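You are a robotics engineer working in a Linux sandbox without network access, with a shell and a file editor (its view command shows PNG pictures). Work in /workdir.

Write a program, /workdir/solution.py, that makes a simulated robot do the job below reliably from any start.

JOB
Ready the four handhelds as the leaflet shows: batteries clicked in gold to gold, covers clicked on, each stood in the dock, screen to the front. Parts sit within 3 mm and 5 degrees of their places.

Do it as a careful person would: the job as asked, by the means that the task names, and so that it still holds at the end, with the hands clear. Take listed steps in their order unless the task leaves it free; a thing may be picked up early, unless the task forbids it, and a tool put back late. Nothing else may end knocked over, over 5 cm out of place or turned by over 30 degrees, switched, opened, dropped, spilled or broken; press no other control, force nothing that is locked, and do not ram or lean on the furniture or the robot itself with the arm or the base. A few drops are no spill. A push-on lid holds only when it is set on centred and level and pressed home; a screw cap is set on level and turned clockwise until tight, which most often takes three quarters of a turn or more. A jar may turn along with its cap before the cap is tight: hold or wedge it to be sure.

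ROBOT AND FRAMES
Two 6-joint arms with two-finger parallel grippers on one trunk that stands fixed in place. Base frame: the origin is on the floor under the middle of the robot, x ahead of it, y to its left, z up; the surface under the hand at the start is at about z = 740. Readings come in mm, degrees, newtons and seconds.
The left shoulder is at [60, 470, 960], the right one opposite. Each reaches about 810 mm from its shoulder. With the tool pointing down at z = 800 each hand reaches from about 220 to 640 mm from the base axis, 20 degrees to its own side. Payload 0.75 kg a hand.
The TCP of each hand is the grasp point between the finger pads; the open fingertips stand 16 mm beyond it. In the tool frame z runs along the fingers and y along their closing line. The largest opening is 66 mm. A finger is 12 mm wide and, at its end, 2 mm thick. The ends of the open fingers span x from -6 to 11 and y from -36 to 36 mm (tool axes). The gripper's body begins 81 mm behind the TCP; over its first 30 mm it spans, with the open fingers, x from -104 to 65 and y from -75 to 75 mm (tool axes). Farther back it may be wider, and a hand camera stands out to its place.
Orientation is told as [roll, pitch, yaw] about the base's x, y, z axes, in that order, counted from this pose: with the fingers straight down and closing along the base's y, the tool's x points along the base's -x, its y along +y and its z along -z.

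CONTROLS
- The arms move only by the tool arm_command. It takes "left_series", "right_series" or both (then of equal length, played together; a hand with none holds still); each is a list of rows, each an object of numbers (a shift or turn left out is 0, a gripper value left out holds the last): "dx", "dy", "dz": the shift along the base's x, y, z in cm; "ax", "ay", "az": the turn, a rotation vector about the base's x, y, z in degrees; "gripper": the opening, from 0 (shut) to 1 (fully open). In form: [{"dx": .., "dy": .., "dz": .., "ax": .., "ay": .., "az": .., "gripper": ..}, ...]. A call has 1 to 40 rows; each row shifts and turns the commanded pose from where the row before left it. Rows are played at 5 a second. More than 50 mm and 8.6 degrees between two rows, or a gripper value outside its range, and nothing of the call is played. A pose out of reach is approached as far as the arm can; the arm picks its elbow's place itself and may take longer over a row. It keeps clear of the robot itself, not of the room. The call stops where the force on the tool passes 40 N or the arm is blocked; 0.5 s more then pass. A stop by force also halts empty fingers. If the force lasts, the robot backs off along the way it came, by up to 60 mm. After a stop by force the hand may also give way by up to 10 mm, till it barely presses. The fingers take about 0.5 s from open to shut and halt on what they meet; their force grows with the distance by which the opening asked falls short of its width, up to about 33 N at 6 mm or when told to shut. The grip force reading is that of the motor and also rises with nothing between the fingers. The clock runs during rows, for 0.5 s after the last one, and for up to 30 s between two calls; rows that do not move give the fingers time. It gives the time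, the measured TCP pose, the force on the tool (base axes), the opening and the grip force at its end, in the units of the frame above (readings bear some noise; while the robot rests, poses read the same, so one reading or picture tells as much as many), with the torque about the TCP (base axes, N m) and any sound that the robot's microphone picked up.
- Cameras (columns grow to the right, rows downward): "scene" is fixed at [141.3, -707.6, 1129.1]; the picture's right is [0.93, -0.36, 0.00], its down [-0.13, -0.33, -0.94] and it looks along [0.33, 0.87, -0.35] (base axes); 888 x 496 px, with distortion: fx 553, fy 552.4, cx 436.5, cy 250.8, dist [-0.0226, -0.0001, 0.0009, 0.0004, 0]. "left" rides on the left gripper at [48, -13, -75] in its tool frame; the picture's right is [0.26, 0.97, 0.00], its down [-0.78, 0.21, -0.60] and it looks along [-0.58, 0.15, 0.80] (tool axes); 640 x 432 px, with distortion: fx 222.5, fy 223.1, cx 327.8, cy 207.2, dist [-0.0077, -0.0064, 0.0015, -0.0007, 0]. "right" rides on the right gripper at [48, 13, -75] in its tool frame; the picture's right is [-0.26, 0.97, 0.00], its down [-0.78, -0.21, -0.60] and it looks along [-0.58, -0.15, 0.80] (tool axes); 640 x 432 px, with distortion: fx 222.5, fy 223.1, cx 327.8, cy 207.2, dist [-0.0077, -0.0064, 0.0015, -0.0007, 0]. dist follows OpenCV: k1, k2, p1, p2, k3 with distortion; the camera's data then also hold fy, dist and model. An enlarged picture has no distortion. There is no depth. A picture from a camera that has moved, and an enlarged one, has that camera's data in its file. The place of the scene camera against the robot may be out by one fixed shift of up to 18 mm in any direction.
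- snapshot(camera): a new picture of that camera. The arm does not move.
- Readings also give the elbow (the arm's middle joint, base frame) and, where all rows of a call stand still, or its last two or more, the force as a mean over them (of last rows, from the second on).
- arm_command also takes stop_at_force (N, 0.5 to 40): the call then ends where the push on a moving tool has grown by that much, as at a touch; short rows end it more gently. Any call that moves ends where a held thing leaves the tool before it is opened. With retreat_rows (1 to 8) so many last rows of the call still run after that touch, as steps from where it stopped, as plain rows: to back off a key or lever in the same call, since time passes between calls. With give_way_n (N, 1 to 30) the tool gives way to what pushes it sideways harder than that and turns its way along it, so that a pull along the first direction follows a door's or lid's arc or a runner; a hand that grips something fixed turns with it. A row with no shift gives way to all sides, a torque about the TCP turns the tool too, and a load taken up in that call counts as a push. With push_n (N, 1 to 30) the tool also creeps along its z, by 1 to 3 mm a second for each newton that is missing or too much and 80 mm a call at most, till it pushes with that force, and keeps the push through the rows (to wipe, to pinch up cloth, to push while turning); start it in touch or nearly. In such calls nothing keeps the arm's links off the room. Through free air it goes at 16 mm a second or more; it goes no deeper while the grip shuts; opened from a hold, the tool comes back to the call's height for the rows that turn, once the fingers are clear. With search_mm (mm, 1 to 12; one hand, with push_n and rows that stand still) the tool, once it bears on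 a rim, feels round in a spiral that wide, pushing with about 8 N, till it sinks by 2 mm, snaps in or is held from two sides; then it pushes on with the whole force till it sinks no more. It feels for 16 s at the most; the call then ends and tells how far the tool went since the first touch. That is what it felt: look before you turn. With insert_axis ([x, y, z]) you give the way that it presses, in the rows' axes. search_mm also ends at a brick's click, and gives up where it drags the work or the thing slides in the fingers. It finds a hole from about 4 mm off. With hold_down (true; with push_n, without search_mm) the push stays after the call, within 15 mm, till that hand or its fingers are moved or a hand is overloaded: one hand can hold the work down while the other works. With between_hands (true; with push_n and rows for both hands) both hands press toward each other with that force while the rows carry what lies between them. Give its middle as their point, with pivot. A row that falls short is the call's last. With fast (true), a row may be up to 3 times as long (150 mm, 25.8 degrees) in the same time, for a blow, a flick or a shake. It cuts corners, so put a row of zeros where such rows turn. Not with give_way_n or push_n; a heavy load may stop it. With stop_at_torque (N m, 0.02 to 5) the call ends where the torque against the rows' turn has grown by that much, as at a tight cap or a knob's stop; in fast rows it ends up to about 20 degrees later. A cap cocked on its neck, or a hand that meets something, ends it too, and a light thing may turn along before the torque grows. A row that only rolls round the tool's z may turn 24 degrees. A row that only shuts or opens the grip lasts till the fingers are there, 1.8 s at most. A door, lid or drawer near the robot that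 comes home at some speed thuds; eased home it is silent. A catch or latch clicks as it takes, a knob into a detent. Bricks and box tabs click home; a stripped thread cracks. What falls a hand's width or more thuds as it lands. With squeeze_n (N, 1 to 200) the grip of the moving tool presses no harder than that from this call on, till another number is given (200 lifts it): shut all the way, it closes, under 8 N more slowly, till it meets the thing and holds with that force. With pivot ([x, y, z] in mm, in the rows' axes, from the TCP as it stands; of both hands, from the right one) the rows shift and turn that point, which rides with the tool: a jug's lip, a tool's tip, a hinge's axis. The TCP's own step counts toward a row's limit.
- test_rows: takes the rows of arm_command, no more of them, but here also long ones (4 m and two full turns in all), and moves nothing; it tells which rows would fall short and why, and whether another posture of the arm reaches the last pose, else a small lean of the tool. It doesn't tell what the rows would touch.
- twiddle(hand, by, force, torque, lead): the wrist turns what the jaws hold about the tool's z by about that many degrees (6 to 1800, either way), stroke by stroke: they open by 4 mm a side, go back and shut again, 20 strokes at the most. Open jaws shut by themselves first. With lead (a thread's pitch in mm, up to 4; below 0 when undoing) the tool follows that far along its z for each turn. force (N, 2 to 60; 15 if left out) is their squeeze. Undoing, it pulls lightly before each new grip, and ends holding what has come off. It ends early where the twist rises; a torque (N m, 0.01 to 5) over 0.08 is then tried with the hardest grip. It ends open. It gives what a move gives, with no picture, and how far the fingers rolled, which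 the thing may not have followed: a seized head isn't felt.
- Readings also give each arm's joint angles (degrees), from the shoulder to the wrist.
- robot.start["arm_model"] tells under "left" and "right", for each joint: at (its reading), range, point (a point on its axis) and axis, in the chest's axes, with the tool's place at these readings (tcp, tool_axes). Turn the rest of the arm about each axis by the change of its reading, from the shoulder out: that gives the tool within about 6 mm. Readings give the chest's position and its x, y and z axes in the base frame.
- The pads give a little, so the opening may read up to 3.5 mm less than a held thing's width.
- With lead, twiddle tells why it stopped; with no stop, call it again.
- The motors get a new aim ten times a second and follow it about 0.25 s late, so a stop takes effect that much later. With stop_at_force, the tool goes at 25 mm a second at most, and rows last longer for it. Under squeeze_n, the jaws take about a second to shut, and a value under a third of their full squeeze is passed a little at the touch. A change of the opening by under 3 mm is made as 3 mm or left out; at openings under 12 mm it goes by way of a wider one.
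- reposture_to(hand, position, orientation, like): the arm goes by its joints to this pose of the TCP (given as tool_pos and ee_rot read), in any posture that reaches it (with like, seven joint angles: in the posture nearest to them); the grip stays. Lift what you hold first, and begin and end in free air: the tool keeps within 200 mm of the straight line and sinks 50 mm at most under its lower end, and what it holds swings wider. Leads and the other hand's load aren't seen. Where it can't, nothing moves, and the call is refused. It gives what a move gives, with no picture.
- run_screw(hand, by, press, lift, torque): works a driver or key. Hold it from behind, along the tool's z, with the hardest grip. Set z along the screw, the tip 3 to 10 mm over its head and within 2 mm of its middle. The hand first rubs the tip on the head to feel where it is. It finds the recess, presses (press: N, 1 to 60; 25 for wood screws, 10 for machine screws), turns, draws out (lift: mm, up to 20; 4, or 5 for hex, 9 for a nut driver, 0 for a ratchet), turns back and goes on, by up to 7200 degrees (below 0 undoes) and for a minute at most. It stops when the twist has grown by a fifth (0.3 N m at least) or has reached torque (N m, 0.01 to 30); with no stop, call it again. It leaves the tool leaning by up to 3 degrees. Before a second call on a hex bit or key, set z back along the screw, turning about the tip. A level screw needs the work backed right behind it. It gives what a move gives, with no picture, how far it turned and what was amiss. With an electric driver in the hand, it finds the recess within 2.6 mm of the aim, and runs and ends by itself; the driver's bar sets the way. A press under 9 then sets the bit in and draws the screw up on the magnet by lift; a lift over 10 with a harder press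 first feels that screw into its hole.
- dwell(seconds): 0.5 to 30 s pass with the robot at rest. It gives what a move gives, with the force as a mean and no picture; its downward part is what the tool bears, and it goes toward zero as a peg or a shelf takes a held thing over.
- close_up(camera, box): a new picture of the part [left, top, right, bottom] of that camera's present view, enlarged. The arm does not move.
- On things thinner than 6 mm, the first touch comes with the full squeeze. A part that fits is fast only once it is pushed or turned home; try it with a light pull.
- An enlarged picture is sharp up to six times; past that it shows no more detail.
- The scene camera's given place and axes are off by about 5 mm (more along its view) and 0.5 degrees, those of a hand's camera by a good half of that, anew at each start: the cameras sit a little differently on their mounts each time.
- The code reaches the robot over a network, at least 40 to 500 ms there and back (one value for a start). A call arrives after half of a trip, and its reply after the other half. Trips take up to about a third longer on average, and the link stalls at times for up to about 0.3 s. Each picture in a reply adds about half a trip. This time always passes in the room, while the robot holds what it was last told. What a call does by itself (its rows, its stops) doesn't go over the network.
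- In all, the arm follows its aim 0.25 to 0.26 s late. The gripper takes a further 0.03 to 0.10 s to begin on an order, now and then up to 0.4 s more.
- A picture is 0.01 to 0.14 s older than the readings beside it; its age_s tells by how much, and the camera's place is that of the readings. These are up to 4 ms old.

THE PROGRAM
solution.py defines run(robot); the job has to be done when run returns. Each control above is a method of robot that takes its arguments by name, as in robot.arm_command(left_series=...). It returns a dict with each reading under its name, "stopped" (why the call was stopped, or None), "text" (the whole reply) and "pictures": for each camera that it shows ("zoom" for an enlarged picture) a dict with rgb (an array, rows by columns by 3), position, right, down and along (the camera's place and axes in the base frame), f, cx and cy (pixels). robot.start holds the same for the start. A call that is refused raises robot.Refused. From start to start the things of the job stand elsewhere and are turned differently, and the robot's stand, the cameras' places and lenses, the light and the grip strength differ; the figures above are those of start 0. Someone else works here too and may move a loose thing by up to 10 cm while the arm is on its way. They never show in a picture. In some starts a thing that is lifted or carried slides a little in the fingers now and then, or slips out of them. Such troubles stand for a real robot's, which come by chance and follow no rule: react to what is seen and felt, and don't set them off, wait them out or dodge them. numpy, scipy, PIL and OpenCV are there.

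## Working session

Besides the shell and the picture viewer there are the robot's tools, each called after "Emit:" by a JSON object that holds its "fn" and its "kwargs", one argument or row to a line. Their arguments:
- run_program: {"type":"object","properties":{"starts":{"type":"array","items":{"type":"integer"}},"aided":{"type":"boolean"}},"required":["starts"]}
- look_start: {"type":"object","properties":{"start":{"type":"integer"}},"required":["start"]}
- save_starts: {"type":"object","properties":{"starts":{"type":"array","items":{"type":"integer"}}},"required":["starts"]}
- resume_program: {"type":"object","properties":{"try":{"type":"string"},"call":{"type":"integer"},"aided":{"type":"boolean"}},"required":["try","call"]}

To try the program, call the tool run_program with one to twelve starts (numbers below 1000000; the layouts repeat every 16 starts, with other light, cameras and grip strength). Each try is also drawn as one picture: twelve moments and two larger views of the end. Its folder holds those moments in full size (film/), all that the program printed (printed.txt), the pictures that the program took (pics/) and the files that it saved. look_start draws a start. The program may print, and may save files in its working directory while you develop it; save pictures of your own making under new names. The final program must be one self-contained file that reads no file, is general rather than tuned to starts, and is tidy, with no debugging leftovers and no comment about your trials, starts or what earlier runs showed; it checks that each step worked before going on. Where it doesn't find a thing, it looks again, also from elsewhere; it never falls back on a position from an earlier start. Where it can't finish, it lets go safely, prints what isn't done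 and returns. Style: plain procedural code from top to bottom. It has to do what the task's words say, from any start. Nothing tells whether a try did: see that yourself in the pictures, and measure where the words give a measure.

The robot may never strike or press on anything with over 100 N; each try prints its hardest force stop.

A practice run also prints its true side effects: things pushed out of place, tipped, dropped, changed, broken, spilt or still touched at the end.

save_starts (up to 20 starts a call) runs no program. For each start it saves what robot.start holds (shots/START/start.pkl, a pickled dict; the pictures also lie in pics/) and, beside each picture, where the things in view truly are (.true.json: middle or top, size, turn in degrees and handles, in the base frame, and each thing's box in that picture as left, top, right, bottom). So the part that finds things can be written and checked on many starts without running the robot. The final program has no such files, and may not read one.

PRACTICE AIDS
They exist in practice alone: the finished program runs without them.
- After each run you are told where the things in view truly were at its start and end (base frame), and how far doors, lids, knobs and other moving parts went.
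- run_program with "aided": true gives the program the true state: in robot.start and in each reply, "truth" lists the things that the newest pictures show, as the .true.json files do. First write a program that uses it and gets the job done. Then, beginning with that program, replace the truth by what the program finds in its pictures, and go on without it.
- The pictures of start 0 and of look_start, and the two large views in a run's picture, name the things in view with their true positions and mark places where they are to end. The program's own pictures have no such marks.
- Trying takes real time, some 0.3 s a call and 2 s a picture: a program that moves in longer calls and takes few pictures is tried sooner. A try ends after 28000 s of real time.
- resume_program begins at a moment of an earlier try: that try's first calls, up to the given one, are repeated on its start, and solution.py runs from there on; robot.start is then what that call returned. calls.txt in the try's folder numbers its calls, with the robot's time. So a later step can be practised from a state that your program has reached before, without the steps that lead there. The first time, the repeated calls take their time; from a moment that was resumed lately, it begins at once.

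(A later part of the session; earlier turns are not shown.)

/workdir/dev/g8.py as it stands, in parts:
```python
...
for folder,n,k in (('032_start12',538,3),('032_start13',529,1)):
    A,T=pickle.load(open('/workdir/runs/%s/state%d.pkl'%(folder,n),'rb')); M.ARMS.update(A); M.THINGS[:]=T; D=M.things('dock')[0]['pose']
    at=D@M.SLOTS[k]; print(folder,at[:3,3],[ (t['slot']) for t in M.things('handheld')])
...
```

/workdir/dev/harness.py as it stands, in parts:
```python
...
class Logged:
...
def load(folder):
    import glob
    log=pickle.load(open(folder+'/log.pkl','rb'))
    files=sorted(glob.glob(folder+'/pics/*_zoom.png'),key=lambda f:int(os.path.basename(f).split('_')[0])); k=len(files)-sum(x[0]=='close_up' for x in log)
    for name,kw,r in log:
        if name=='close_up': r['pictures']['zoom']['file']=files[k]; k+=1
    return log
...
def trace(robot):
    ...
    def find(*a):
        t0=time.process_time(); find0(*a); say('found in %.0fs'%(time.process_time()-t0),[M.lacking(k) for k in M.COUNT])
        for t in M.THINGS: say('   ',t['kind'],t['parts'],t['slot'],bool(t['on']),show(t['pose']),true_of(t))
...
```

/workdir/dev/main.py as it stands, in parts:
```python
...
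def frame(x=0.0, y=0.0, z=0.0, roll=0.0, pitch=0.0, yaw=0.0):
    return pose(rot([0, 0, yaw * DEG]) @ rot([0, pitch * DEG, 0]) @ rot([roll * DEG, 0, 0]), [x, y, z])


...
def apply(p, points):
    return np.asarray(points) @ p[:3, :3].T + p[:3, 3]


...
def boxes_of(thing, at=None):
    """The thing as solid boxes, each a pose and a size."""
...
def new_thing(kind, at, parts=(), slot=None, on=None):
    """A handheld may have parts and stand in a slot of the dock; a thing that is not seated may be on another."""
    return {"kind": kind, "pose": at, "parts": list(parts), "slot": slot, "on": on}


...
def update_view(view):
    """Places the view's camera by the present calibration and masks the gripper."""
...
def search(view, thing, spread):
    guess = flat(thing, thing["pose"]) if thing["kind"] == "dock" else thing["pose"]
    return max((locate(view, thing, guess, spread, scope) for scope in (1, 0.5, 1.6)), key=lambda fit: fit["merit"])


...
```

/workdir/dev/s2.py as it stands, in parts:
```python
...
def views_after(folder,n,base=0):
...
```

```bash
cd /workdir && ls runs | wc -l && ls runs | tr '\n' ' ' && cat dev/stats.py | head -50; cat dev/s3.py; cat dev/sheet.py; cat dev/v1.py
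```

```text
89
002_start0 003_start1 004_start1 005_start1 005_start4 005_start7 005_start8 006_start2 006_start27 006_start9 007_start2 008_start2 009_start2 010_start2 011_start2 011_start9 012_start2 012_start9 013_start2 014_start2 015_start2 016_start2 016_start9 017_start0 017_start10 017_start12 017_start13 017_start3 017_start8 018_start1 018_start9 019_start1 019_start9 020_start1 020_start9 021_start1 021_start4 021_start5 021_start9 022_start0 023_start4 024_start5 025_start4 025_start5 026_start8 027_start2 027_start4 027_start5 027_start7 028_start1 028_start11 028_start14 028_start15 028_start3 028_start6 029_start1 030_start1 031_start1 032_start0 032_start10 032_start12 032_start13 032_start8 032_start9 033_start12 034_start12 035_start12 036_start12 037_start16 037_start18 037_start20 037_start21 037_start28 037_start29 038_start102 038_start103 038_start104 038_start107 038_start110 038_start111 038_start97 038_start99 040_start104 041_start193 041_start195 041_start198 041_start200 041_start203 041_start208 import sys,re,glob
import numpy as np
for f in sorted(sum([glob.glob('/workdir/runs/'+a+'/trace.txt') for a in sys.argv[1:]],[])):
    L=open(f).read().split('\n'); out=[]; cur=None
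    for l in L:
        if l.startswith('fit_part'): cur=[l.split()[4][0],0,0,None]; out.append(cur)
        elif re.match(r'(move_|withdraw|drag|survey)',l): cur=None
        elif cur and l.startswith('  press'):
            m=re.search(r'\d+ (\d+) \[(.*?)\] F \[(.*?)\] (\w+)',l); F=[float(x) for x in m.group(3).split()]
            if m.group(1)=='9': cur[1]+=1
            else: cur[2]=F[2]; cur[3]=m.group(4)=='True'
    docks=[];cur=None
    for l in L:
        if l.startswith('dock @'): cur=[]; docks.append(cur)
        elif re.match(r'(move_|withdraw|survey)',l): cur=None
        elif cur is not None and l.startswith('  press'):
            m=re.search(r'\d+ (\d+) \[(.*?)\] F \[(.*?)\]',l); cur.append('%s:%s'%(m.group(1),m.group(2).split()[2]))
    low=[(float(m.group(2)),l.split()[1],l.split()[2][:3]) for l in L if l.startswith('  see') for m in [re.search(r' (\d+)/([\d.]+) (\d|moved)',l)] if float(m.group(2))<(0.55 if 'dock' in l else 0.72)]
    print(f.split('/')[-2],' '.join('%s%s%.0f%s'%(k,'x%d:'%n if n>1 else '',F,'' if c else '!') for k,n,F,c in out),'|',' '.join('/'.join(d) for d in docks),'|',[l[9:13] for l in L if l.startswith('found')],low[:6])
from s2 import *
for a in sys.argv[1:]:
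    folder,n,*base=a.split(':'); V=views_after('/workdir/runs/'+folder,int(n),int(base[0]) if base else 0)
    known=M.things('handheld'); expected=list(M.THINGS); stage=max([0]+[len(h['parts'])+1 for h in known])
    if os.environ.get('BLIND'): expected=[t for t in expected if t['kind']=='dock' or t['slot'] is not None]
    t0=time.process_time(); M.find_things(V,expected,stage); M.recall(known); print(a,len(V),'%.0fs'%(time.process_time()-t0),[M.lacking(k) for k in M.COUNT])
    for t in M.THINGS: print('   ',t['kind'],len(t['parts']),t['slot'],bool(t['on']),show(t['pose']))
"""sheet.py folder i j k... (or a-b): contact sheet of the i-th close-ups"""
import sys,glob,os,cv2,numpy as np
folder='/workdir/runs/'+sys.argv[1]
files=sorted(glob.glob(folder+'/pics/*_zoom.png'),key=lambda f:int(os.path.basename(f).split('_')[0]))
calls=[l.split()[0] for l in open(folder+'/calls.txt') if 'close_up' in l][-len(files):]
idx=[]
for a in sys.argv[2:]:
    if '-' in a: x,y=map(int,a.split('-')); idx+=range(x,y+1)
    else: idx.append(int(a))
cols=2 if len(idx)<=4 else 3 if len(idx)<=9 else 4; W=1440//cols; H=W*2//3; ims=[]
for i in idx:
    im=cv2.imread(files[i-1]); im=np.clip((im/255.)**0.75*255,0,255).astype(np.uint8); im=cv2.resize(im,(W,H),interpolation=cv2.INTER_AREA)
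    cv2.putText(im,'%d:%s'%(i,calls[i-1]),(4,18),0,.6,(0,0,255),2); ims.append(im)
while len(ims)%cols: ims.append(ims[0]*0)
cv2.imwrite('/workdir/dev/v.png',np.vstack([np.hstack(ims[i:i+cols]) for i in range(0,len(ims),cols)]))
"""v1.py folder call[:kind] ... : overlays of fits"""
from harness import *
def get(folder,call,kind=None):
    log=load(folder); F=pickle.load(open(folder+'/fits.pkl','rb'))
    pics=[x[2]['pictures']['zoom'] for x in log if x[0]=='close_up']
    out=[]
    for f in F:
        if f['view']['call']==call and (kind is None or f['snap'][2]['kind']==kind):
            A,T,thing=copy.deepcopy(f['snap']); M.ARMS.clear(); M.ARMS.update(A); M.THINGS[:]=T
            p=with_rgb(pics[f['view']['n']]); v=M.make_view(f['view']['hand'],p); out.append((f,v,thing,p))
    return out
if __name__=='__main__':
    folder='/workdir/runs/'+sys.argv[1]; ims=[]
    for a in sys.argv[2:]:
        fs=get(folder,int(a)); img=np.ascontiguousarray(fs[0][3]['rgb'][...,::-1]); 
        img=np.clip((img/255.)**0.7*255,0,255).astype(np.uint8)
        for f,v,thing,p in fs:
            others=[b for o in M.THINGS if M.distance(o['pose'],thing['pose'])>8 for b in M.boxes_of(o)]
            draw(v,thing,thing['pose'],img,(0,0,255),others); draw(v,thing,f['pose'],img,(0,255,0),others)
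        cv2.putText(img,a,(5,20),0,.7,(255,255,255),2); ims.append(cv2.resize(img,(720,int(720*img.shape[0]/img.shape[1]))))
    h=max(i.shape[0] for i in ims); ims=[np.pad(i,((0,h-i.shape[0]),(0,0),(0,0))) for i in ims]
    if len(ims)%2 and len(ims)>1: ims.append(ims[0]*0)
    cv2.imwrite('/workdir/dev/v.png',np.vstack([np.hstack(ims[i:i+2]) for i in range(0,len(ims),2)]))
```

```bash
cd /workdir && sed -n '405,545p' runs/041_start203/trace.txt | grep -v "approach\|dock \[\|press" | cut -c1-200 | sed 's/  */ /g' | head -90
```

```text
 see #1263 handheld ['battery', 'cover'] 243/0.88 moved [-0.4 -0.1 2. ] [0.9 0.1 0.4] at [587.6 126.3 838.3] [104.7 -0.4 77.1] true [582.0, 128.0, 838.0] yaw 77.0 tilt 105
 stands True [-0.3 0.2 2.4] [1.2 0.2 0.4]
drag @1263 t=2058 right battery[310.5 22.3 747. ] [ -0.9 -0. -23.7] [ 0. -20. -180.] 
 see #1268 battery [] 58/0.91 moved [-2.2 0.9 -2.3] [ 0.2 0. -2. ] at [310.9 19.9 749.3] [-179.8 -0. 80.4] true [309.0, 22.0, 747.0] yaw -99.0 tilt 0
 see #1288 battery [] 58/0.91 moved [-5.7 3. -1.5] [-0. -0.4 -0.1] at [337.9 -29.4 748.5] [180. 0.4 80.5] true [336.0, -27.0, 747.0] yaw -99.0 tilt 0
turn_over @1288 t=2098 right [ 0. -10. -12.5] [ 0. 0. -90.] [ 0. 12. 13.8] [-180. 10. -90.] battery[337.9 -29.4 748.5]
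pick @1288 t=2098 right battery[337.9 -29.4 748.5] [ 0. -10. -12.5] [ 0. 0. -90.]
 see #1292 battery [] 57/0.89 moved [-0.1 0.1 0.2] [-0.2 0.1 0. ] at [338. -29.6 748.3] [179.7 0.4 80.5] true [336.0, -27.0, 747.0] yaw -99.0 tilt 0
 see #1302 battery [] 58/0.91 moved [ 0.1 -0.2 -0.2] [-0.1 0.1 0. ] at [337.8 -29.5 748.5] [179.7 0.3 80.5] true [336.0, -27.0, 747.0] yaw -99.0 tilt 0
 see #1311 battery [] 45/0.88 moved [-2.7 0.6 0.2] [ 0.1 0.2 -1.3] at [336.1 -35.6 776. ] [-179.9 1. 81.7] true [334.0, -33.0, 775.0] yaw -98.0 tilt 1
hand_over @1311 t=2126 right [ 0. 12. 13.8] [-180. 10. -90.]
 see #1316 battery [] 58/0.48 57/0.47 moved [1.3 4.7 1.2] [-10.4 0.5 -0.8] at [330.2 0.9 920.3] [-90.2 -0.4 0.5] true [329.0, 4.0, 920.0] yaw -179.0 tilt 90
Looking the table over again: the battery is not where it was.
withdraw @1316 t=2138
set_down @1318 t=2144 right 
survey @1331 t=2162
found in 29s [0, 0, 0, 0]
 handheld ['battery', 'cover'] 3 False [ 528.8 -137.5 837.1] [104.4 -0.9 78.8] true [525.0, -131.0, 838.0] yaw 77.0 tilt 105
 handheld ['battery', 'cover'] 0 False [589.5 124.4 838.6] [105.2 0.5 77.3] true [582.0, 128.0, 838.0] yaw 77.0 tilt 105
 handheld ['battery', 'cover'] None False [329.2 79. 750. ] [ 0. 0. -90.7] true [326.0, 80.0, 750.0] yaw -90.0 tilt 0
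 handheld [] None False [ 355.4 -119.4 750. ] [ 0. 0. -90.5] true [353.0, -117.0, 750.0] yaw -90.0 tilt 0
 battery [] None False [338.7 -29.3 747. ] [ 0. 0. -100.1] true [337.0, -27.0, 747.0] yaw -99.0 tilt 0
 cover [] None False [ 322. -150.8 746.2] [ 0. 0. 140.9] true [326.0, -128.0, 766.0] yaw -38.0 tilt 0
move_part @1377 t=2236 right [ 0. -3. 16.] [180. 0. 90.] battery[338.7 -29.3 747. ] handheld[ 355.4 -119.4 750. ] [ 0. 6. 12.] [0. 0. 0.]
pick @1377 t=2236 right battery[338.7 -29.3 747. ] [ 0. -3. 16.] [180. 0. 90.]
 see #1381 battery [] 115/0.94 moved [-0.1 -0.2 1.7] [-0.1 0.1 0.4] at [338.5 -29.1 748.7] [ -0.1 0.1 -99.7] true [337.0, -27.0, 747.0] yaw -99.0 tilt 0
 see #1391 battery [] 114/0.93 moved [ 0.2 -0.1 0. ] [ 0. -0. 0.] at [338.5 -29.2 748.8] [ -0.1 0.1 -99.7] true [337.0, -27.0, 747.0] yaw -99.0 tilt 0
 see #1402 battery [] 100/0.93 moved [ 3.8 -0.2 -0.2] [-0.1 -0.2 0.1] at [336.4 -35.5 776.6] [ -0.5 -1. -99.6] true [335.0, -33.0, 775.0] yaw -99.0 tilt 1
fit_part @1403 t=2296 right battery[ 361.7 -116.3 800.2] handheld[ 355.4 -119.4 750. ] [ 0. 6. 12.] [0. 0. 0.]
 see #1405 battery [] 100/0.93 moved [0.2 0.1 0.2] [-0.1 -0.5 0.2] at [ 360.8 -117.6 800.7] [ -0.4 -1. -90.2] true [360.0, -115.0, 799.0] yaw -90.0 tilt 1
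 see #1405 handheld [] 63/0.98 moved [ 0.2 -1.1 1.8] [ 0.1 -0.1 0.2] at [ 354.3 -119.6 751.8] [ 0.1 -0.1 -90.3] true [353.0, -117.0, 750.0] yaw -90.0 tilt 0
 see #1413 battery [] 97/0.91 moved [-0. -0. 0.2] [-0.6 0.1 -0. ] at [ 358.1 -121.1 781.5] [ -0.8 -0.1 -90.2] true [357.0, -118.0, 780.0] yaw -90.0 tilt 0
 see #1413 handheld [] 66/0.87 moved [-0.2 0.2 0. ] [ 0.1 -0. -0.1] at [ 354.5 -119.4 751.9] [ 0.2 -0.1 -90.4] true [353.0, -117.0, 750.0] yaw -90.0 tilt 0
 see #1419 battery [] 99/0.93 moved [-0. -0.1 -0.1] [-1.8 -0.3 -0.1] at [ 359.2 -120.1 807.1] [ -2.1 -0.7 -90.3] true [358.0, -117.0, 806.0] yaw -90.0 tilt 2
 see #1419 handheld [] 58/0.98 moved [ 0. 0.2 -0.1] [-0.1 -0. 0.1] at [ 354.6 -119.4 751.8] [ 0.1 -0.2 -90.3] true [353.0, -116.0, 750.0] yaw -90.0 tilt 0
 see #1430 battery [] 96/0.90 moved [0. 0.1 0.6] [-0.7 -0.2 -0.1] at [ 360.9 -118.6 781.7] [ -0.5 -0.1 -90.5] true [360.0, -116.0, 780.0] yaw -90.0 tilt 0
 see #1430 handheld [] 67/0.75 moved [-0.1 -0.1 0.1] [ 0. -0. -0.1] at [ 354.5 -119.3 751.9] [ 0.1 -0.2 -90.4] true [353.0, -116.0, 750.0] yaw -90.0 tilt 0
 see #1436 battery [] 106/0.99 moved [0.1 0. 0.7] [-5.2 -1.1 -0. ] at [ 360.3 -123.4 807.3] [ -5.2 -1.9 -90. ] true [359.0, -120.0, 805.0] yaw -90.0 tilt 7
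 see #1436 handheld [] 69/0.88 moved [ 0.1 0.2 -0. ] [-0.1 -0.1 0.4] at [ 354.8 -119.4 751.9] [ -0.1 -0.3 -90. ] true [354.0, -116.0, 750.0] yaw -90.0 tilt 0
 see #1445 battery [] 101/1.00 moved [-0.1 -0. -0. ] [-1.9 0.4 0.1] at [ 360.9 -121.3 781.6] [ -2.1 -0.4 -90.1] true [360.0, -118.0, 780.0] yaw -90.0 tilt 2
 see #1445 handheld [] 63/0.74 moved [-0.5 -0.3 -0.3] [ 0.3 0. -0.3] at [ 354.5 -118.9 751.6] [ 0.2 -0.3 -90.4] true [354.0, -116.0, 750.0] yaw -90.0 tilt 0
 see #1453 battery [] 101/1.00 moved [ 0. -0.1 0.2] [-4.2 -0.9 0.4] at [ 363.6 -121.6 807.6] [ -3.8 -1.4 -89.9] true [363.0, -119.0, 806.0] yaw -90.0 tilt 4
 see #1453 handheld [] 73/0.90 moved [ 0.3 -0.2 0.2] [0.1 0. 0. ] at [ 354.3 -119.3 751.8] [ 0.3 -0.2 -90.3] true [353.0, -116.0, 750.0] yaw -90.0 tilt 0
 see #1463 battery [] 99/1.00 moved [0.2 0.3 0.7] [ 0.3 0.2 -0.3] at [ 360.4 -117.4 782.4] [ 0.5 0.3 -90.5] true [359.0, -115.0, 780.0] yaw -90.0 tilt 1
 see #1463 handheld [] 85/0.84 moved [-0.5 -0.3 -0. ] [-0. -0. -0.1] at [ 353.9 -118.8 751.7] [ 0.3 -0.3 -90.5] true [353.0, -116.0, 750.0] yaw -90.0 tilt 0
 see #1469 battery [] 99/0.99 moved [-0.2 -0.3 -0.3] [-4.9 -0.4 0.4] at [ 358.9 -120.9 808.5] [ -4.8 -1.6 -89.8] true [358.0, -118.0, 806.0] yaw -89.0 tilt 6
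 see #1469 handheld [] 71/0.93 moved [0.3 0.2 0.3] [-0. 0. 0.1] at [ 354.2 -119.1 752. ] [ 0.2 -0.3 -90.4] true [353.0, -116.0, 750.0] yaw -90.0 tilt 0
 see #1479 battery [] 99/1.00 moved [0. 0.1 0.5] [-1.5 0.4 0.1] at [ 359.2 -119.6 781.8] [ -1.3 0.2 -90. ] true [358.0, -117.0, 779.0] yaw -90.0 tilt 1
 see #1479 handheld [] 75/0.82 moved [-0.2 -0.2 -0.2] [-0. 0. -0.1] at [ 354. -118.9 751.9] [ 0.2 -0.3 -90.5] true [353.0, -116.0, 750.0] yaw -90.0 tilt 0
 see #1485 battery [] 97/0.97 moved [ 0. -0.1 -0.1] [-2. -0.6 0.2] at [ 360. -119.9 808. ] [ -2.2 -1. -89.8] true [359.0, -117.0, 806.0] yaw -90.0 tilt 2
 see #1485 handheld [] 74/0.94 moved [ 0. 0.2 -0. ] [ 0. -0. 0.1] at [ 354.2 -119. 751.9] [ 0.2 -0.3 -90.4] true [353.0, -116.0, 750.0] yaw -90.0 tilt 0
 see #1495 battery [] 99/0.98 moved [0. 0.1 0.4] [-0.9 0.5 -0.1] at [ 360.9 -118.7 782. ] [ -0.8 -0. -90.3] true [360.0, -116.0, 780.0] yaw -90.0 tilt 0
 see #1495 handheld [] 84/0.86 moved [-0.2 -0.4 0. ] [-0.1 0. -0. ] at [ 353.8 -118.8 751.9] [ 0.2 -0.3 -90.4] true [353.0, -116.0, 750.0] yaw -90.0 tilt 0
 see #1501 battery [] 96/0.96 moved [-0. -0.1 -0.2] [-1.8 -0.4 -0. ] at [ 361.7 -118.6 808.4] [ -2. -0.4 -90.2] true [361.0, -116.0, 806.0] yaw -90.0 tilt 2
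 see #1501 handheld [] 79/0.87 moved [ 0. 0.4 -0.1] [-0. -0. 0.] at [ 354.1 -118.8 751.8] [ 0.1 -0.3 -90.4] true [353.0, -116.0, 750.0] yaw -90.0 tilt 0
 see #1513 battery [] 95/0.95 moved [0.1 0.1 0.6] [-0.1 0.3 -0.2] at [ 361. -116.2 782.5] [ 0.2 0.5 -90.3] true [360.0, -113.0, 780.0] yaw -90.0 tilt 1
 see #1513 handheld [] 90/0.87 moved [-0.1 -0. -0.3] [-0. -0. -0.] at [ 354.1 -118.7 751.5] [ 0.1 -0.3 -90.4] true [353.0, -116.0, 750.0] yaw -90.0 tilt 0
Looking the table over again: the battery does not go into its seat.
withdraw @1516 t=2416
set_down @1517 t=2417 right 
survey @1526 t=2429
found in 19s [0, 0, 0, 0]
 handheld ['battery', 'cover'] 3 False [ 528.5 -137.5 837. ] [104.4 -0.8 78.6] true [525.0, -131.0, 838.0] yaw 77.0 tilt 105
 handheld ['battery', 'cover'] 0 False [593.8 125.5 835.4] [105.3 0.3 75.2] true [582.0, 128.0, 838.0] yaw 77.0 tilt 105
 handheld ['battery', 'cover'] None False [329.2 79.2 750. ] [ 0. 0. -90.7] true [326.0, 80.0, 750.0] yaw -90.0 tilt 0
 handheld ['battery', 'cover'] None False [ 635.6 -135.5 762.5] [-180. 0. -92.1] 
move_handheld @1572 t=2504 left [ 0. 3. 11.] [-180. 0. -90.] [ 0. 48.9 -13.2] [ -0. -20. 90.] handheld[329.2 79.2 750. ] 
pick @1572 t=2504 left handheld[329.2 79.2 750. ] [ 0. 3. 11.] [-180. 0. -90.]
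 see #1577 handheld ['battery', 'cover'] 278/0.96 moved [-1.3 0.3 -0.3] [0. 0.1 0.1] at [329.4 80.4 749.7] [ 0. 0.1 -90.6] true [326.0, 80.0, 750.0] yaw -90.0 tilt 0
 see #1586 handheld ['battery', 'cover'] 253/0.88 moved [-0.1 0.3 -0.1] [-0. -0.2 0.1] at [329.8 80.5 749.6] [ -0. -0. -90.5] true [326.0, 80.0, 750.0] yaw -90.0 tilt 0
 see #1596 handheld ['battery', 'cover'] 218/0.94 moved [-0.7 -0. -0.1] [ 0.4 0. -0. ] at [326.6 85. 775.6] [ -0.3 1. -90.7] true [324.0, 85.0, 776.0] yaw -90.0 tilt 1
hand_over @1596 t=2555 left [ 0. 48.9 -13.2] [ -0. -20. 90.] 
 see #1601 handheld ['battery', 'cover'] 282/0.82 moved [ 1.3 -1.5 -2.6] [-0.4 -0.1 0.5] at [324.7 -2.5 912.7] [ 74.3 0.1 180. ] true [324.0, -1.0, 912.0] yaw -180.0 tilt 75
 see #1610 handheld ['battery', 'cover'] 275/0.80 moved [-0. -0. -0.5] [0.1 0.1 0. ] at [324.9 -2.3 911.6] [ 74.3 -0. -180. ] true [324.0, 0.0, 911.0] yaw -180.0 tilt 75
 see #1626 handheld ['battery', 'cover'] 226/0.71 moved [-0.2 0.3 0.3] [ 0. -0. -0.1] at [325.2 -1.6 907.6] [ 74.7 -0. 179.9] true [324.0, 1.0, 907.0] yaw -180.0 tilt 75
dock @1626 t=2600 right 
 see #1629 handheld ['battery', 'cover'] 252/0.80 moved [-0.1 -0.3 0.1] [ 0.1 -0.1 -0.1] at [558.1 -53.9 909.4] [100.4 -0.6 76.4] true [556.0, -50.0, 908.0] yaw 77.0 tilt 101
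 see #1636 handheld ['battery', 'cover'] 257/0.81 moved [0. 0.4 0.1] [-0.4 -0. 0. ] at [550.7 -49.8 885. ] [98.6 -0.3 77. ] true [549.0, -46.0, 883.0] yaw 78.0 tilt 100
 see #1649 handheld ['battery', 'cover'] 211/0.85 moved [-0. 0.1 -0.8] [ 0.8 -0.1 -0.1] at [541. -47.6 840.6] [98.9 0. 77. ] true [539.0, -44.0, 839.0] yaw 78.0 tilt 100
 stands True [0.1 0.5 0.4] [-0. -0.1 -0.3]
 see #1654 handheld ['battery', 'cover'] 242/0.88 moved [-0.2 0.1 1.8] [-0.3 0. -0.3] at [546.1 -49.1 838.9] [104.1 -0.1 77.1] true [544.0, -45.0, 838.0] yaw 77.0 tilt 105
 stands True [-0.4 0.1 1.7] [ 0.1 0. -0.1]
withdraw @1654 t=2638
survey @1655 t=2649
found in 16s [0, 0, 0, 0]
 handheld ['battery', 'cover'] 2 False [551.4 -47.1 836.2] [104.8 0.3 75.5] true [544.0, -45.0, 838.0] yaw 77.0 tilt 105
 handheld ['battery', 'cover'] 3 False [ 529.1 -137.7 836.8] [104.4 -0.8 78.7] true [525.0, -131.0, 838.0] yaw 77.0 tilt 105
 handheld ['battery', 'cover'] 0 False [594.2 125.7 835.2] [105.5 0.3 75.4] true [582.0, 128.0, 838.0] yaw 77.0 tilt 105
 handheld ['battery', 'cover'] None False [ 636. -133.2 762.5] [180. 0. -91.1] 
withdraw @1700 t=2718
```

```bash
cd /workdir && python3 - <<'P'
import glob,re
for f in sorted(glob.glob('runs/*/trace.txt')):
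    L=open(f).read().split('\n'); last=''
    for i,l in enumerate(L):
        if re.match(r'(pick|hand_over|dock|fit_part|set_down)',l): last=re.sub(' +',' ',l)[:70]
        if '>>' in l and 'left the tool' in l and not any('DROP' in x for x in L[i:i+3]): print(f.split('/')[1],l.split()[1],l[l.find('row'):][:22],'|',last)
P
for f in runs/038*/; do grep -l "left the tool" $f/printed.txt; done; cat dev/s2.py
```

```text
027_start2 91 row 8 (left hand): the | pick @74 t=120 left battery[452.8 376.7 747. ] [ 0. -3. 15.5] [180. 0.
027_start2 361 row 2 (right hand): th | pick @344 t=447 right battery[335.1 -75.8 769.2] [ 0. 3. 15.5] [-180. 
027_start2 362 row 1 (right hand): th | pick @344 t=447 right battery[335.1 -75.8 769.2] [ 0. 3. 15.5] [-180. 
028_start11 874 row 3 (left hand): the | hand_over @873 t=1191 left [ 0. 48.9 -13.2] [ -0. -20. 90.]
028_start3 53 row 15 (left hand): th | pick @34 t=55 left battery[433.2 274.6 747. ] [ 0. 3. 15.5] [-180. 0. 
032_start9 52 row 9 (left hand): the | pick @34 t=65 left battery[380.1 354.6 747. ] [ 0. 3. 16.] [-180. 0. -
037_start16 70 row 6 (left hand): the | pick @48 t=65 left battery[405.3 399.5 747. ] [ 0. 3. 16.] [-180. 0. -
041_start193 390 row 11 (left hand): th | pick @367 t=541 left battery[310.5 294.5 747. ] [ 0. -3. 16.] [180. 0.
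041_start198 69 row 3 (left hand): the | pick @48 t=63 left battery[416.6 498.5 747. ] [ 0. 3. 16.] [-180. 0. -
041_start198 618 row 1 (left hand): the | pick @594 t=906 left battery[272.1 295.8 747. ] [ 0. -3. 16.] [180. 0.
runs/038_start104//printed.txt
runs/038_start97//printed.txt
"""survey replay: views(folder, state_call) gives the views of the survey that follows that withdraw state"""
from harness import *
def views_after(folder,n,base=0):
    log=load(folder); A,T=pickle.load(open(folder+'/state%d.pkl'%n,'rb')); M.ARMS.clear(); M.ARMS.update(A); M.THINGS[:]=T
    ground(folder[len('/workdir/'):]); out=[]; last=None
    for i,(name,kw,r) in enumerate(log):
        if 'left_tool_pos' in r: last=r
        if i+base>n and name=='close_up':
            if kw['box']!=M.SURVEY_BOX:
                if out: break
                continue
            M.take_readings(last); p=with_rgb(r['pictures']['zoom']); v=M.make_view(kw['camera'],p); v['rgb']=p['rgb']; v['call']=i+base; out.append(v)
    return out
def sheet(views,things,name='/workdir/dev/v.png',cols=3,w=640):
    ims=[]
    for v in views:
        img=np.ascontiguousarray(v['rgb'][...,::-1])
        for t,col in things: draw(v,t,t['pose'],img,col,[b for o in M.THINGS if M.distance(o['pose'],t['pose'])>8 for b in M.boxes_of(o)])
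        cv2.putText(img,str(v['call']),(5,20),0,.7,(255,255,255),2); ims.append(cv2.resize(img,(w,int(w*img.shape[0]/img.shape[1]))))
    while len(ims)%cols: ims.append(ims[0]*0)
    cv2.imwrite(name,np.vstack([np.hstack(ims[i:i+cols]) for i in range(0,len(ims),cols)]))
if __name__=='__main__':
    V=views_after('/workdir/runs/036_start12',911,538); print(len(V))
    D=M.things('dock')[0]; old=M.things('handheld'); D['pose']=M.frame(654.8,95.5,749,yaw=-102.5)
    for known in (False,True):
        M.THINGS[:]=[D]
        hs=[M.new_thing('handheld',D['pose']@s@M.LEAN,M.PARTS,k) for k,s in enumerate(M.SLOTS)]
        if known: M.THINGS+=hs
        for h in hs:
            print(h['slot'],' '.join('%3d/%.2f'%(f['count'],f['share']) for f in [M.locate(v,h,h['pose'],M.AS_LEFT) for v in V]))
    sheet([V[k] for k in (1,2,4,5,12,13)],[(h,(0,255,0)) for h in hs])
```

```bash
cd /workdir && grep -c DROP runs/*/trace.txt | grep -v ":0"; python3 - <<'P'
import pickle
log=pickle.load(open('/workdir/runs/041_start203/log.pkl','rb'))
print(len(log)); 
for name,kw,r in log[1330:1345]:
    print(name, [k for k in r if k=='truth'], len(r.get('truth') or []))
import json
print(json.dumps([r for n,k,r in log if r.get('truth')][-5]['truth'][:6],indent=0)[:1800])
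P
du -sh runs; df -h /workdir | tail -1
```

```text
runs/041_start193/trace.txt:6
runs/041_start195/trace.txt:7
runs/041_start198/trace.txt:7
runs/041_start200/trace.txt:7
runs/041_start203/trace.txt:7
runs/041_start208/trace.txt:4
1702
arm_command ['truth'] 13
arm_command ['truth'] 13
arm_command ['truth'] 13
arm_command ['truth'] 13
arm_command ['truth'] 13
dwell ['truth'] 13
close_up ['truth'] 13
arm_command ['truth'] 13
dwell ['truth'] 13
close_up ['truth'] 13
arm_command ['truth'] 14
dwell ['truth'] 14
close_up ['truth'] 14
arm_command ['truth'] 13
dwell ['truth'] 13
[
{
"name": "charging dock",
"centre": [
539.0,
2.0,
771.0
],
"size": [
364.0,
106.0,
63.0
],
"yaw": -103.0,
"tilt": 0,
"foot_top_z": [
740.0,
803.0
]
},
{
"name": "handheld",
"centre": [
525.0,
-131.0,
838.0
],
"size": [
56.0,
148.0,
20.0
],
"yaw": 77.0,
"tilt": 105,
"foot_top_z": [
764.0,
912.0
]
},
{
"name": "handheld",
"centre": [
544.0,
-45.0,
838.0
],
"size": [
56.0,
148.0,
20.0
],
"yaw": 77.0,
"tilt": 105,
"foot_top_z": [
764.0,
912.0
]
},
{
"name": "handheld",
"centre": [
582.0,
128.0,
838.0
],
"size": [
56.0,
148.0,
20.0
],
"yaw": 77.0,
"tilt": 105,
"foot_top_z": [
764.0,
912.0
]
},
{
"name": "handheld",
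"centre": [
354.0,
-116.0,
750.0
],
"size": [
56.0,
148.0,
20.0
],
"yaw": -90.0,
"tilt": 0,
"foot_top_z": [
740.0,
760.0
]
},
{
"name": "battery",
"centre": [
367.0,
-116.0,
777.0
],
"size": [
36.0,
58.0,
14.0
],
"yaw": -95.0,
"tilt": 21,
"foot_top_z": [
759.0,
795.0
]
}
]
4.5G	runs
/dev/vda        252G  6.4G   75G   8% /
```

```bash
cd /workdir && cp -r src dev/src_041 && cat > dev/c1.py <<'P'
from s2 import *
import glob
ims=[]
for a in sys.argv[1:]:
    folder,n,k=a.split(':'); V=views_after('/workdir/runs/'+folder,int(n)); v=V[int(k)]
    print(a,v['image'].shape,v['f'])
    y,_,l=np.moveaxis(v['image'],2,0); fr=v['free']; t=fr&(l>=np.percentile(l[fr],60)); y0,l0=np.median(y[t]),np.median(l[t]); print(y0,l0)
    Y=np.clip((y-y0)/0.6,0,1); B=np.clip(-(y-y0)/0.4,0,1); D=np.clip((l0-l-0.15)/0.8,0,1)*(np.abs(y-y0)<0.3)
    img=np.ascontiguousarray(v['rgb'][...,::-1]); c=(np.dstack([B,Y,D])*255*fr[...,None]).astype(np.uint8)
    ims.append(np.hstack([img,c]))
cv2.imwrite('/workdir/dev/v.png',np.vstack(ims))
P
cd dev && ls ../runs/041_start193 | grep state | tr '\n' ' ' | cut -c1-400; python3 c1.py 041_start208:194:4 041_start193:1147:4 041_start198:1019:12 041_start203:1331:11
```

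```text
state0.pkl state1005.pkl state1089.pkl state1118.pkl state1143.pkl state1147.pkl state122.pkl state1239.pkl state1244.pkl state1245.pkl state1336.pkl state1341.pkl state1342.pkl state1433.pkl state1438.pkl state1439.pkl state1530.pkl state1545.pkl state1547.pkl state1638.pkl state1643.pkl state1644.pkl state170.pkl state1735.pkl state1740.pkl state1741.pkl state1832.pkl state1837.pkl state1838.pkl
041_start208:194:4 (435, 640, 3) 256.2
0.07534584 6.472268
041_start193:1147:4 (435, 640, 3) 256.2
-0.018855786 6.3680477
041_start198:1019:12 (435, 640, 3) 256.2
0.06906949 6.3185167
041_start203:1331:11 (435, 640, 3) 256.2
0.080071285 6.441478
```

View /workdir/dev/v.png

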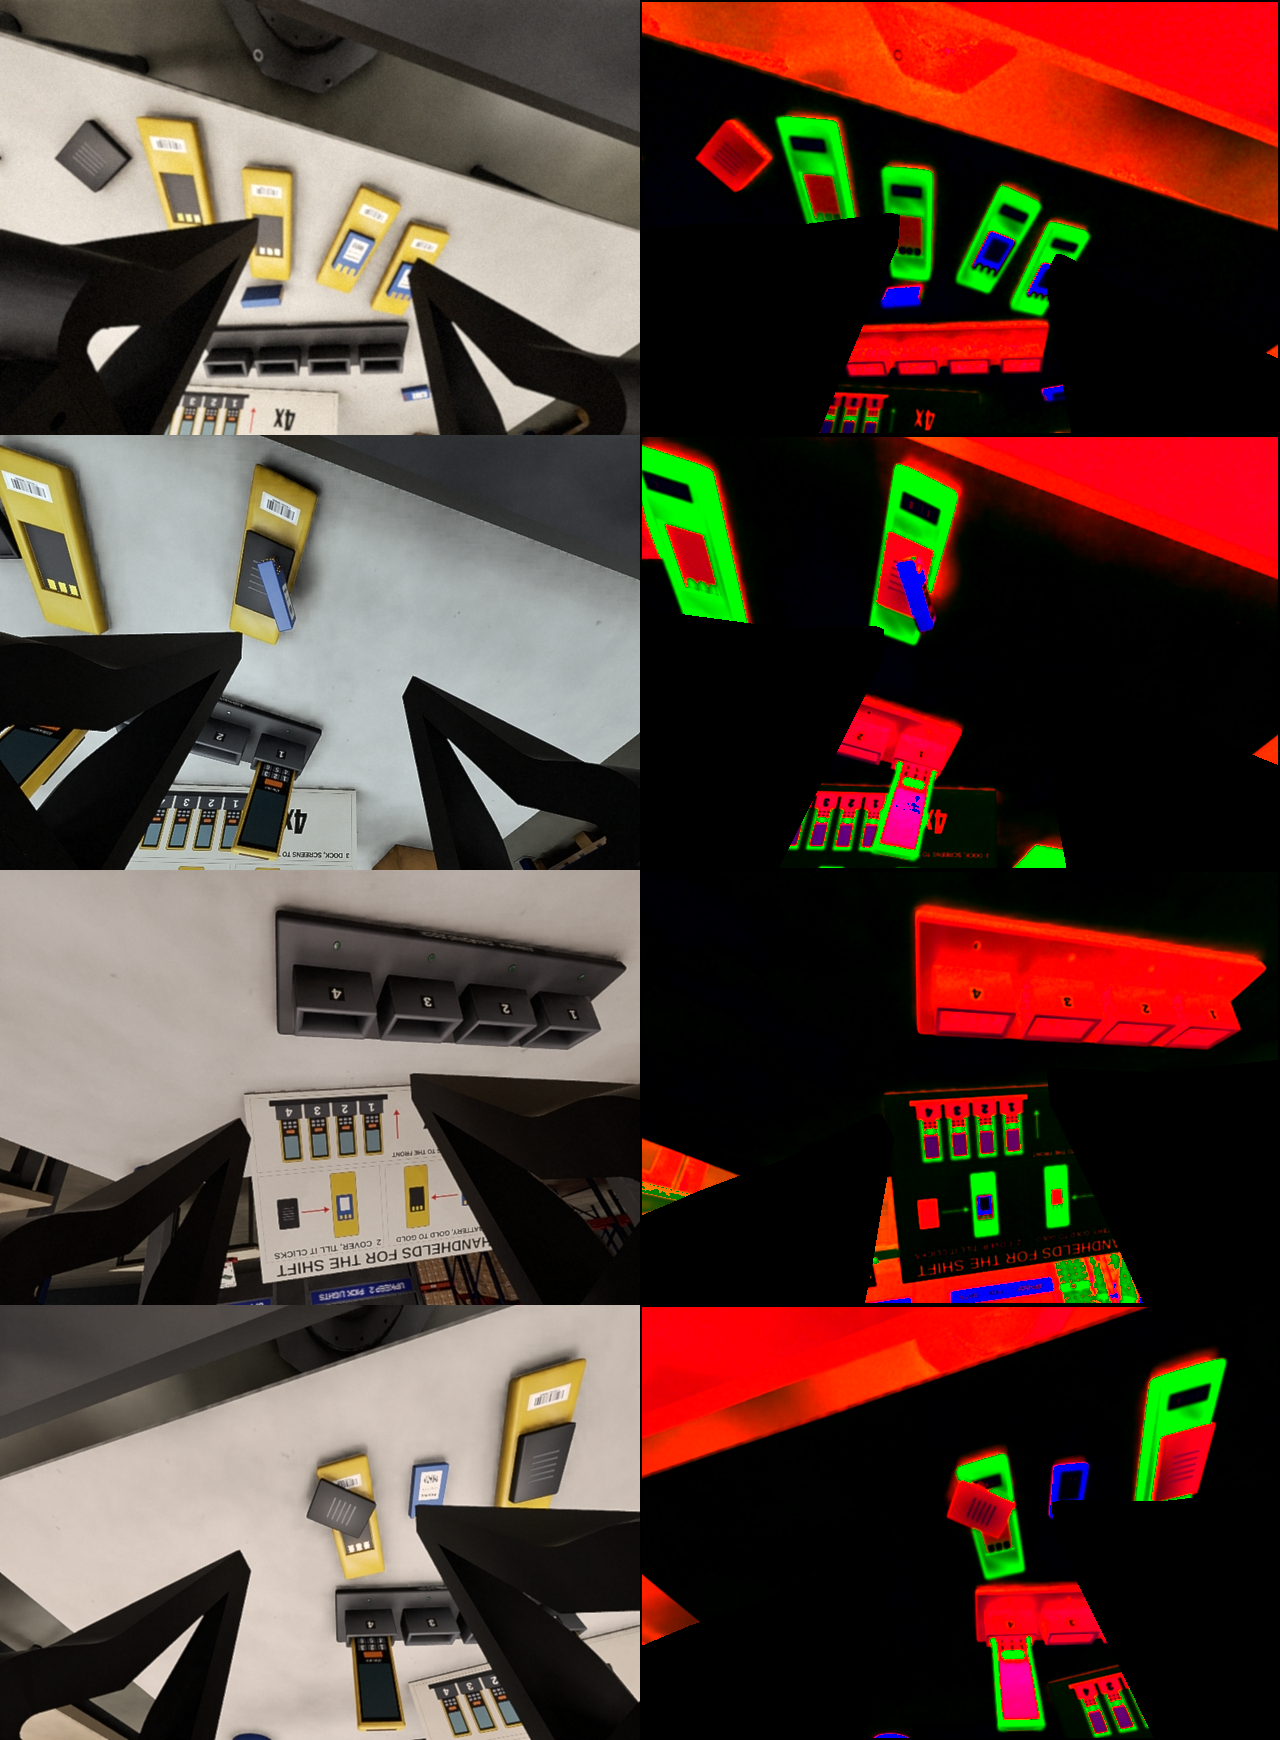

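```bash
cd /workdir && cat > dev/c2.py <<'P'
from s2 import *
import glob,re
def entry(eye,rays,at,size):
    start,rays=M.apply(M.inv(at),eye),rays@at[:3,:3]+1e-9
    a,b=(-size/2-start)/rays,(size/2-start)/rays
    enter,leave=np.minimum(a,b).max(-1),np.maximum(a,b).min(-1)
    return np.where((enter<leave)&(leave>0),enter,np.inf)
PATCH={"handheld":[(M.frame(0,-52,10),(34,12,.4),'hlabel'),(M.frame(0,6,10),(36,58,.4),'bay'),(M.frame(0,0,-10),(47,137,.4),'panel'),(M.frame(0,30,-10.1),(42,66,.4),'screen')],"battery":[(M.frame(0,-8,7),(22,30,.4),'blabel'),(M.frame(0,24,7),(28,11,.4),'gold')]}
def solids(kind,parts,at):
    r=[(b,s,kind) for b,s in M.boxes_of(M.new_thing(kind,at))]+[(at@p,np.array(s,float),c) for p,s,c in PATCH.get(kind,[])]
    return r+[x for p in parts for x in solids(p,[],at@M.SEAT[p])]
names=['table','handheld','battery','cover','dock','hlabel','bay','panel','screen','blabel','gold']
for folder in sys.argv[1:]:
    L=[l for l in open('/workdir/runs/%s/trace.txt'%folder) if l.startswith('survey')]
    ns=[int(re.search(r'@(\d+)',l).group(1)) for l in L]
    S={n:[] for n in names}
    sts=sorted(int(re.search(r'state(\d+)',f).group(1)) for f in glob.glob('/workdir/runs/%s/state*.pkl'%folder))
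    for n in {ns[0],ns[-1]}:
        if n not in sts or not [s for s in sts if s>n]: continue
        V=views_after('/workdir/runs/'+folder,n)[:14]
        A,T=pickle.load(open('/workdir/runs/%s/state%d.pkl'%(folder,[s for s in sts if s>n][0]),'rb')); M.ARMS.update(A)
        for v in V:
            M.update_view(v); r,c=np.indices(v['free'].shape)[:,::2,::2]
            rays=np.dstack([(c-v['centre'][0])/v['f'],(r-v['centre'][1])/v['f'],np.ones(r.shape)])@v['camera'][:3,:3].T; eye=v['camera'][:3,3]
            depth=np.where(rays[...,2]<-.1,(740-eye[2])/rays[...,2],1e4); sc=np.zeros(r.shape,np.uint8)
            for t in T:
                for at,s,col in solids(t['kind'],t['parts'],t['pose']):
                    e=entry(eye,rays,at,s); h=e<depth; depth[h]=e[h]; sc[h]=names.index(col)
            y,_,l=np.moveaxis(v['image'][::2,::2],2,0); fr=v['free'][::2,::2]
            P=eye+rays*depth[...,None]; zone=fr&(P[...,0]>220)&(P[...,0]<600)&(np.abs(P[...,1])<600)
            t=zone&(l>=np.percentile(l[zone],50)); y0,l0=np.median(y[t]),np.median(l[t])
            for k,nm in enumerate(names):
                m=cv2.erode((sc==k).astype(np.uint8),np.ones((3,3),np.uint8)).astype(bool)&(zone if k==0 else fr); S[nm].append(np.c_[y[m]-y0,l[m]-l0])
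    print(folder)
    for nm in names:
        a=np.concatenate(S[nm])
        if len(a)>20: print('   %-9s'%nm,'y',np.round(np.percentile(a[:,0],[5,50,95]),2).tolist(),'l',np.round(np.percentile(a[:,1],[5,50,95]),2).tolist())
P
cd dev && python3 c2.py 041_start193 041_start195 041_start198 041_start200 041_start203 041_start208 2>&1 | grep -v "hlabel\|gold"
```

```text
041_start193
   table     y [-0.01, 0.0, 0.02] l [-0.21, -0.01, 0.04]
   handheld  y [0.4, 0.68, 0.94] l [-1.11, -0.22, -0.05]
   battery   y [-0.85, -0.66, -0.45] l [-1.58, -0.52, -0.31]
   cover     y [-0.25, -0.03, 0.03] l [-1.94, -0.99, -0.67]
   dock      y [-0.08, -0.03, 0.03] l [-2.28, -1.28, -0.65]
   bay       y [-0.03, -0.02, 0.53] l [-1.23, -0.87, -0.13]
   panel     y [-0.09, 0.08, 0.91] l [-2.57, -1.34, -0.54]
   screen    y [-0.3, -0.24, 0.01] l [-1.81, -1.67, -1.2]
   blabel    y [-0.03, -0.01, -0.0] l [-0.19, 0.12, 0.2]
041_start195
   table     y [-0.01, 0.0, 0.03] l [-0.16, -0.02, 0.04]
   handheld  y [0.39, 0.65, 0.91] l [-1.08, -0.18, -0.03]
   battery   y [-0.79, -0.59, -0.31] l [-1.5, -0.49, -0.22]
   cover     y [-0.04, -0.02, 0.04] l [-1.85, -0.88, -0.58]
   dock      y [-0.05, -0.01, 0.08] l [-2.15, -1.19, -0.63]
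   bay       y [-0.02, -0.01, 0.5] l [-1.08, -0.83, -0.12]
   panel     y [-0.05, 0.06, 0.88] l [-2.65, -1.33, -0.51]
   screen    y [-0.21, -0.18, -0.12] l [-1.64, -1.57, -1.46]
   blabel    y [-0.04, -0.02, -0.01] l [-0.15, 0.12, 0.19]
041_start198
   table     y [-0.01, 0.0, 0.03] l [-0.2, -0.02, 0.05]
   handheld  y [0.39, 0.63, 0.89] l [-1.11, -0.18, -0.01]
   battery   y [-0.85, -0.63, -0.29] l [-1.39, -0.62, -0.28]
   cover     y [-0.05, -0.01, 0.06] l [-1.67, -0.85, -0.53]
   dock      y [-0.04, -0.0, 0.09] l [-2.27, -1.22, -0.65]
   bay       y [-0.03, -0.0, 0.53] l [-1.04, -0.78, -0.02]
   panel     y [-0.03, 0.15, 0.92] l [-2.63, -1.44, -0.59]
   screen    y [-0.18, -0.15, 0.04] l [-1.75, -1.7, -1.55]
   blabel    y [-0.07, -0.03, -0.01] l [-0.22, 0.11, 0.18]
041_start200
   table     y [-0.01, 0.0, 0.03] l [-0.15, -0.01, 0.04]
   handheld  y [0.36, 0.61, 0.91] l [-0.97, -0.19, -0.05]
   battery   y [-0.76, -0.54, -0.3] l [-1.39, -0.54, -0.21]
   cover     y [-0.01, 0.01, 0.09] l [-1.56, -0.84, -0.55]
   dock      y [-0.03, 0.02, 0.11] l [-2.16, -1.09, -0.56]
   bay       y [-0.0, 0.02, 0.52] l [-1.12, -0.76, -0.12]
   panel     y [0.02, 0.21, 0.89] l [-2.44, -1.25, -0.52]
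   screen    y [-0.18, -0.14, 0.06] l [-1.68, -1.58, -1.27]
   blabel    y [-0.04, -0.02, 0.0] l [-0.17, 0.08, 0.17]
041_start203
   table     y [-0.01, 0.0, 0.01] l [-0.18, -0.02, 0.04]
   handheld  y [0.34, 0.62, 0.86] l [-1.12, -0.17, -0.04]
   battery   y [-0.79, -0.58, -0.27] l [-1.52, -0.49, -0.21]
   cover     y [-0.05, -0.03, 0.0] l [-1.74, -0.82, -0.55]
   dock      y [-0.08, -0.03, 0.03] l [-2.19, -1.23, -0.61]
   bay       y [-0.03, -0.01, 0.61] l [-1.03, -0.81, -0.18]
   panel     y [-0.06, 0.07, 0.87] l [-2.63, -1.25, -0.29]
   screen    y [-0.27, -0.23, -0.0] l [-1.76, -1.65, -0.01]
   blabel    y [-0.05, -0.02, -0.0] l [-0.13, 0.1, 0.16]
041_start208
   table     y [-0.01, 0.0, 0.12] l [-1.17, -0.02, 0.04]
   handheld  y [0.37, 0.6, 0.88] l [-0.95, -0.16, -0.04]
   battery   y [-0.71, -0.43, 0.39] l [-1.37, -0.32, 0.17]
   cover     y [-0.02, 0.0, 0.06] l [-1.86, -0.79, -0.56]
   dock      y [-0.05, 0.01, 0.09] l [-2.58, -1.31, -0.57]
   bay       y [-0.01, 0.01, 0.63] l [-0.99, -0.73, -0.13]
   blabel    y [-0.07, -0.03, -0.01] l [-0.09, 0.1, 0.16]
```

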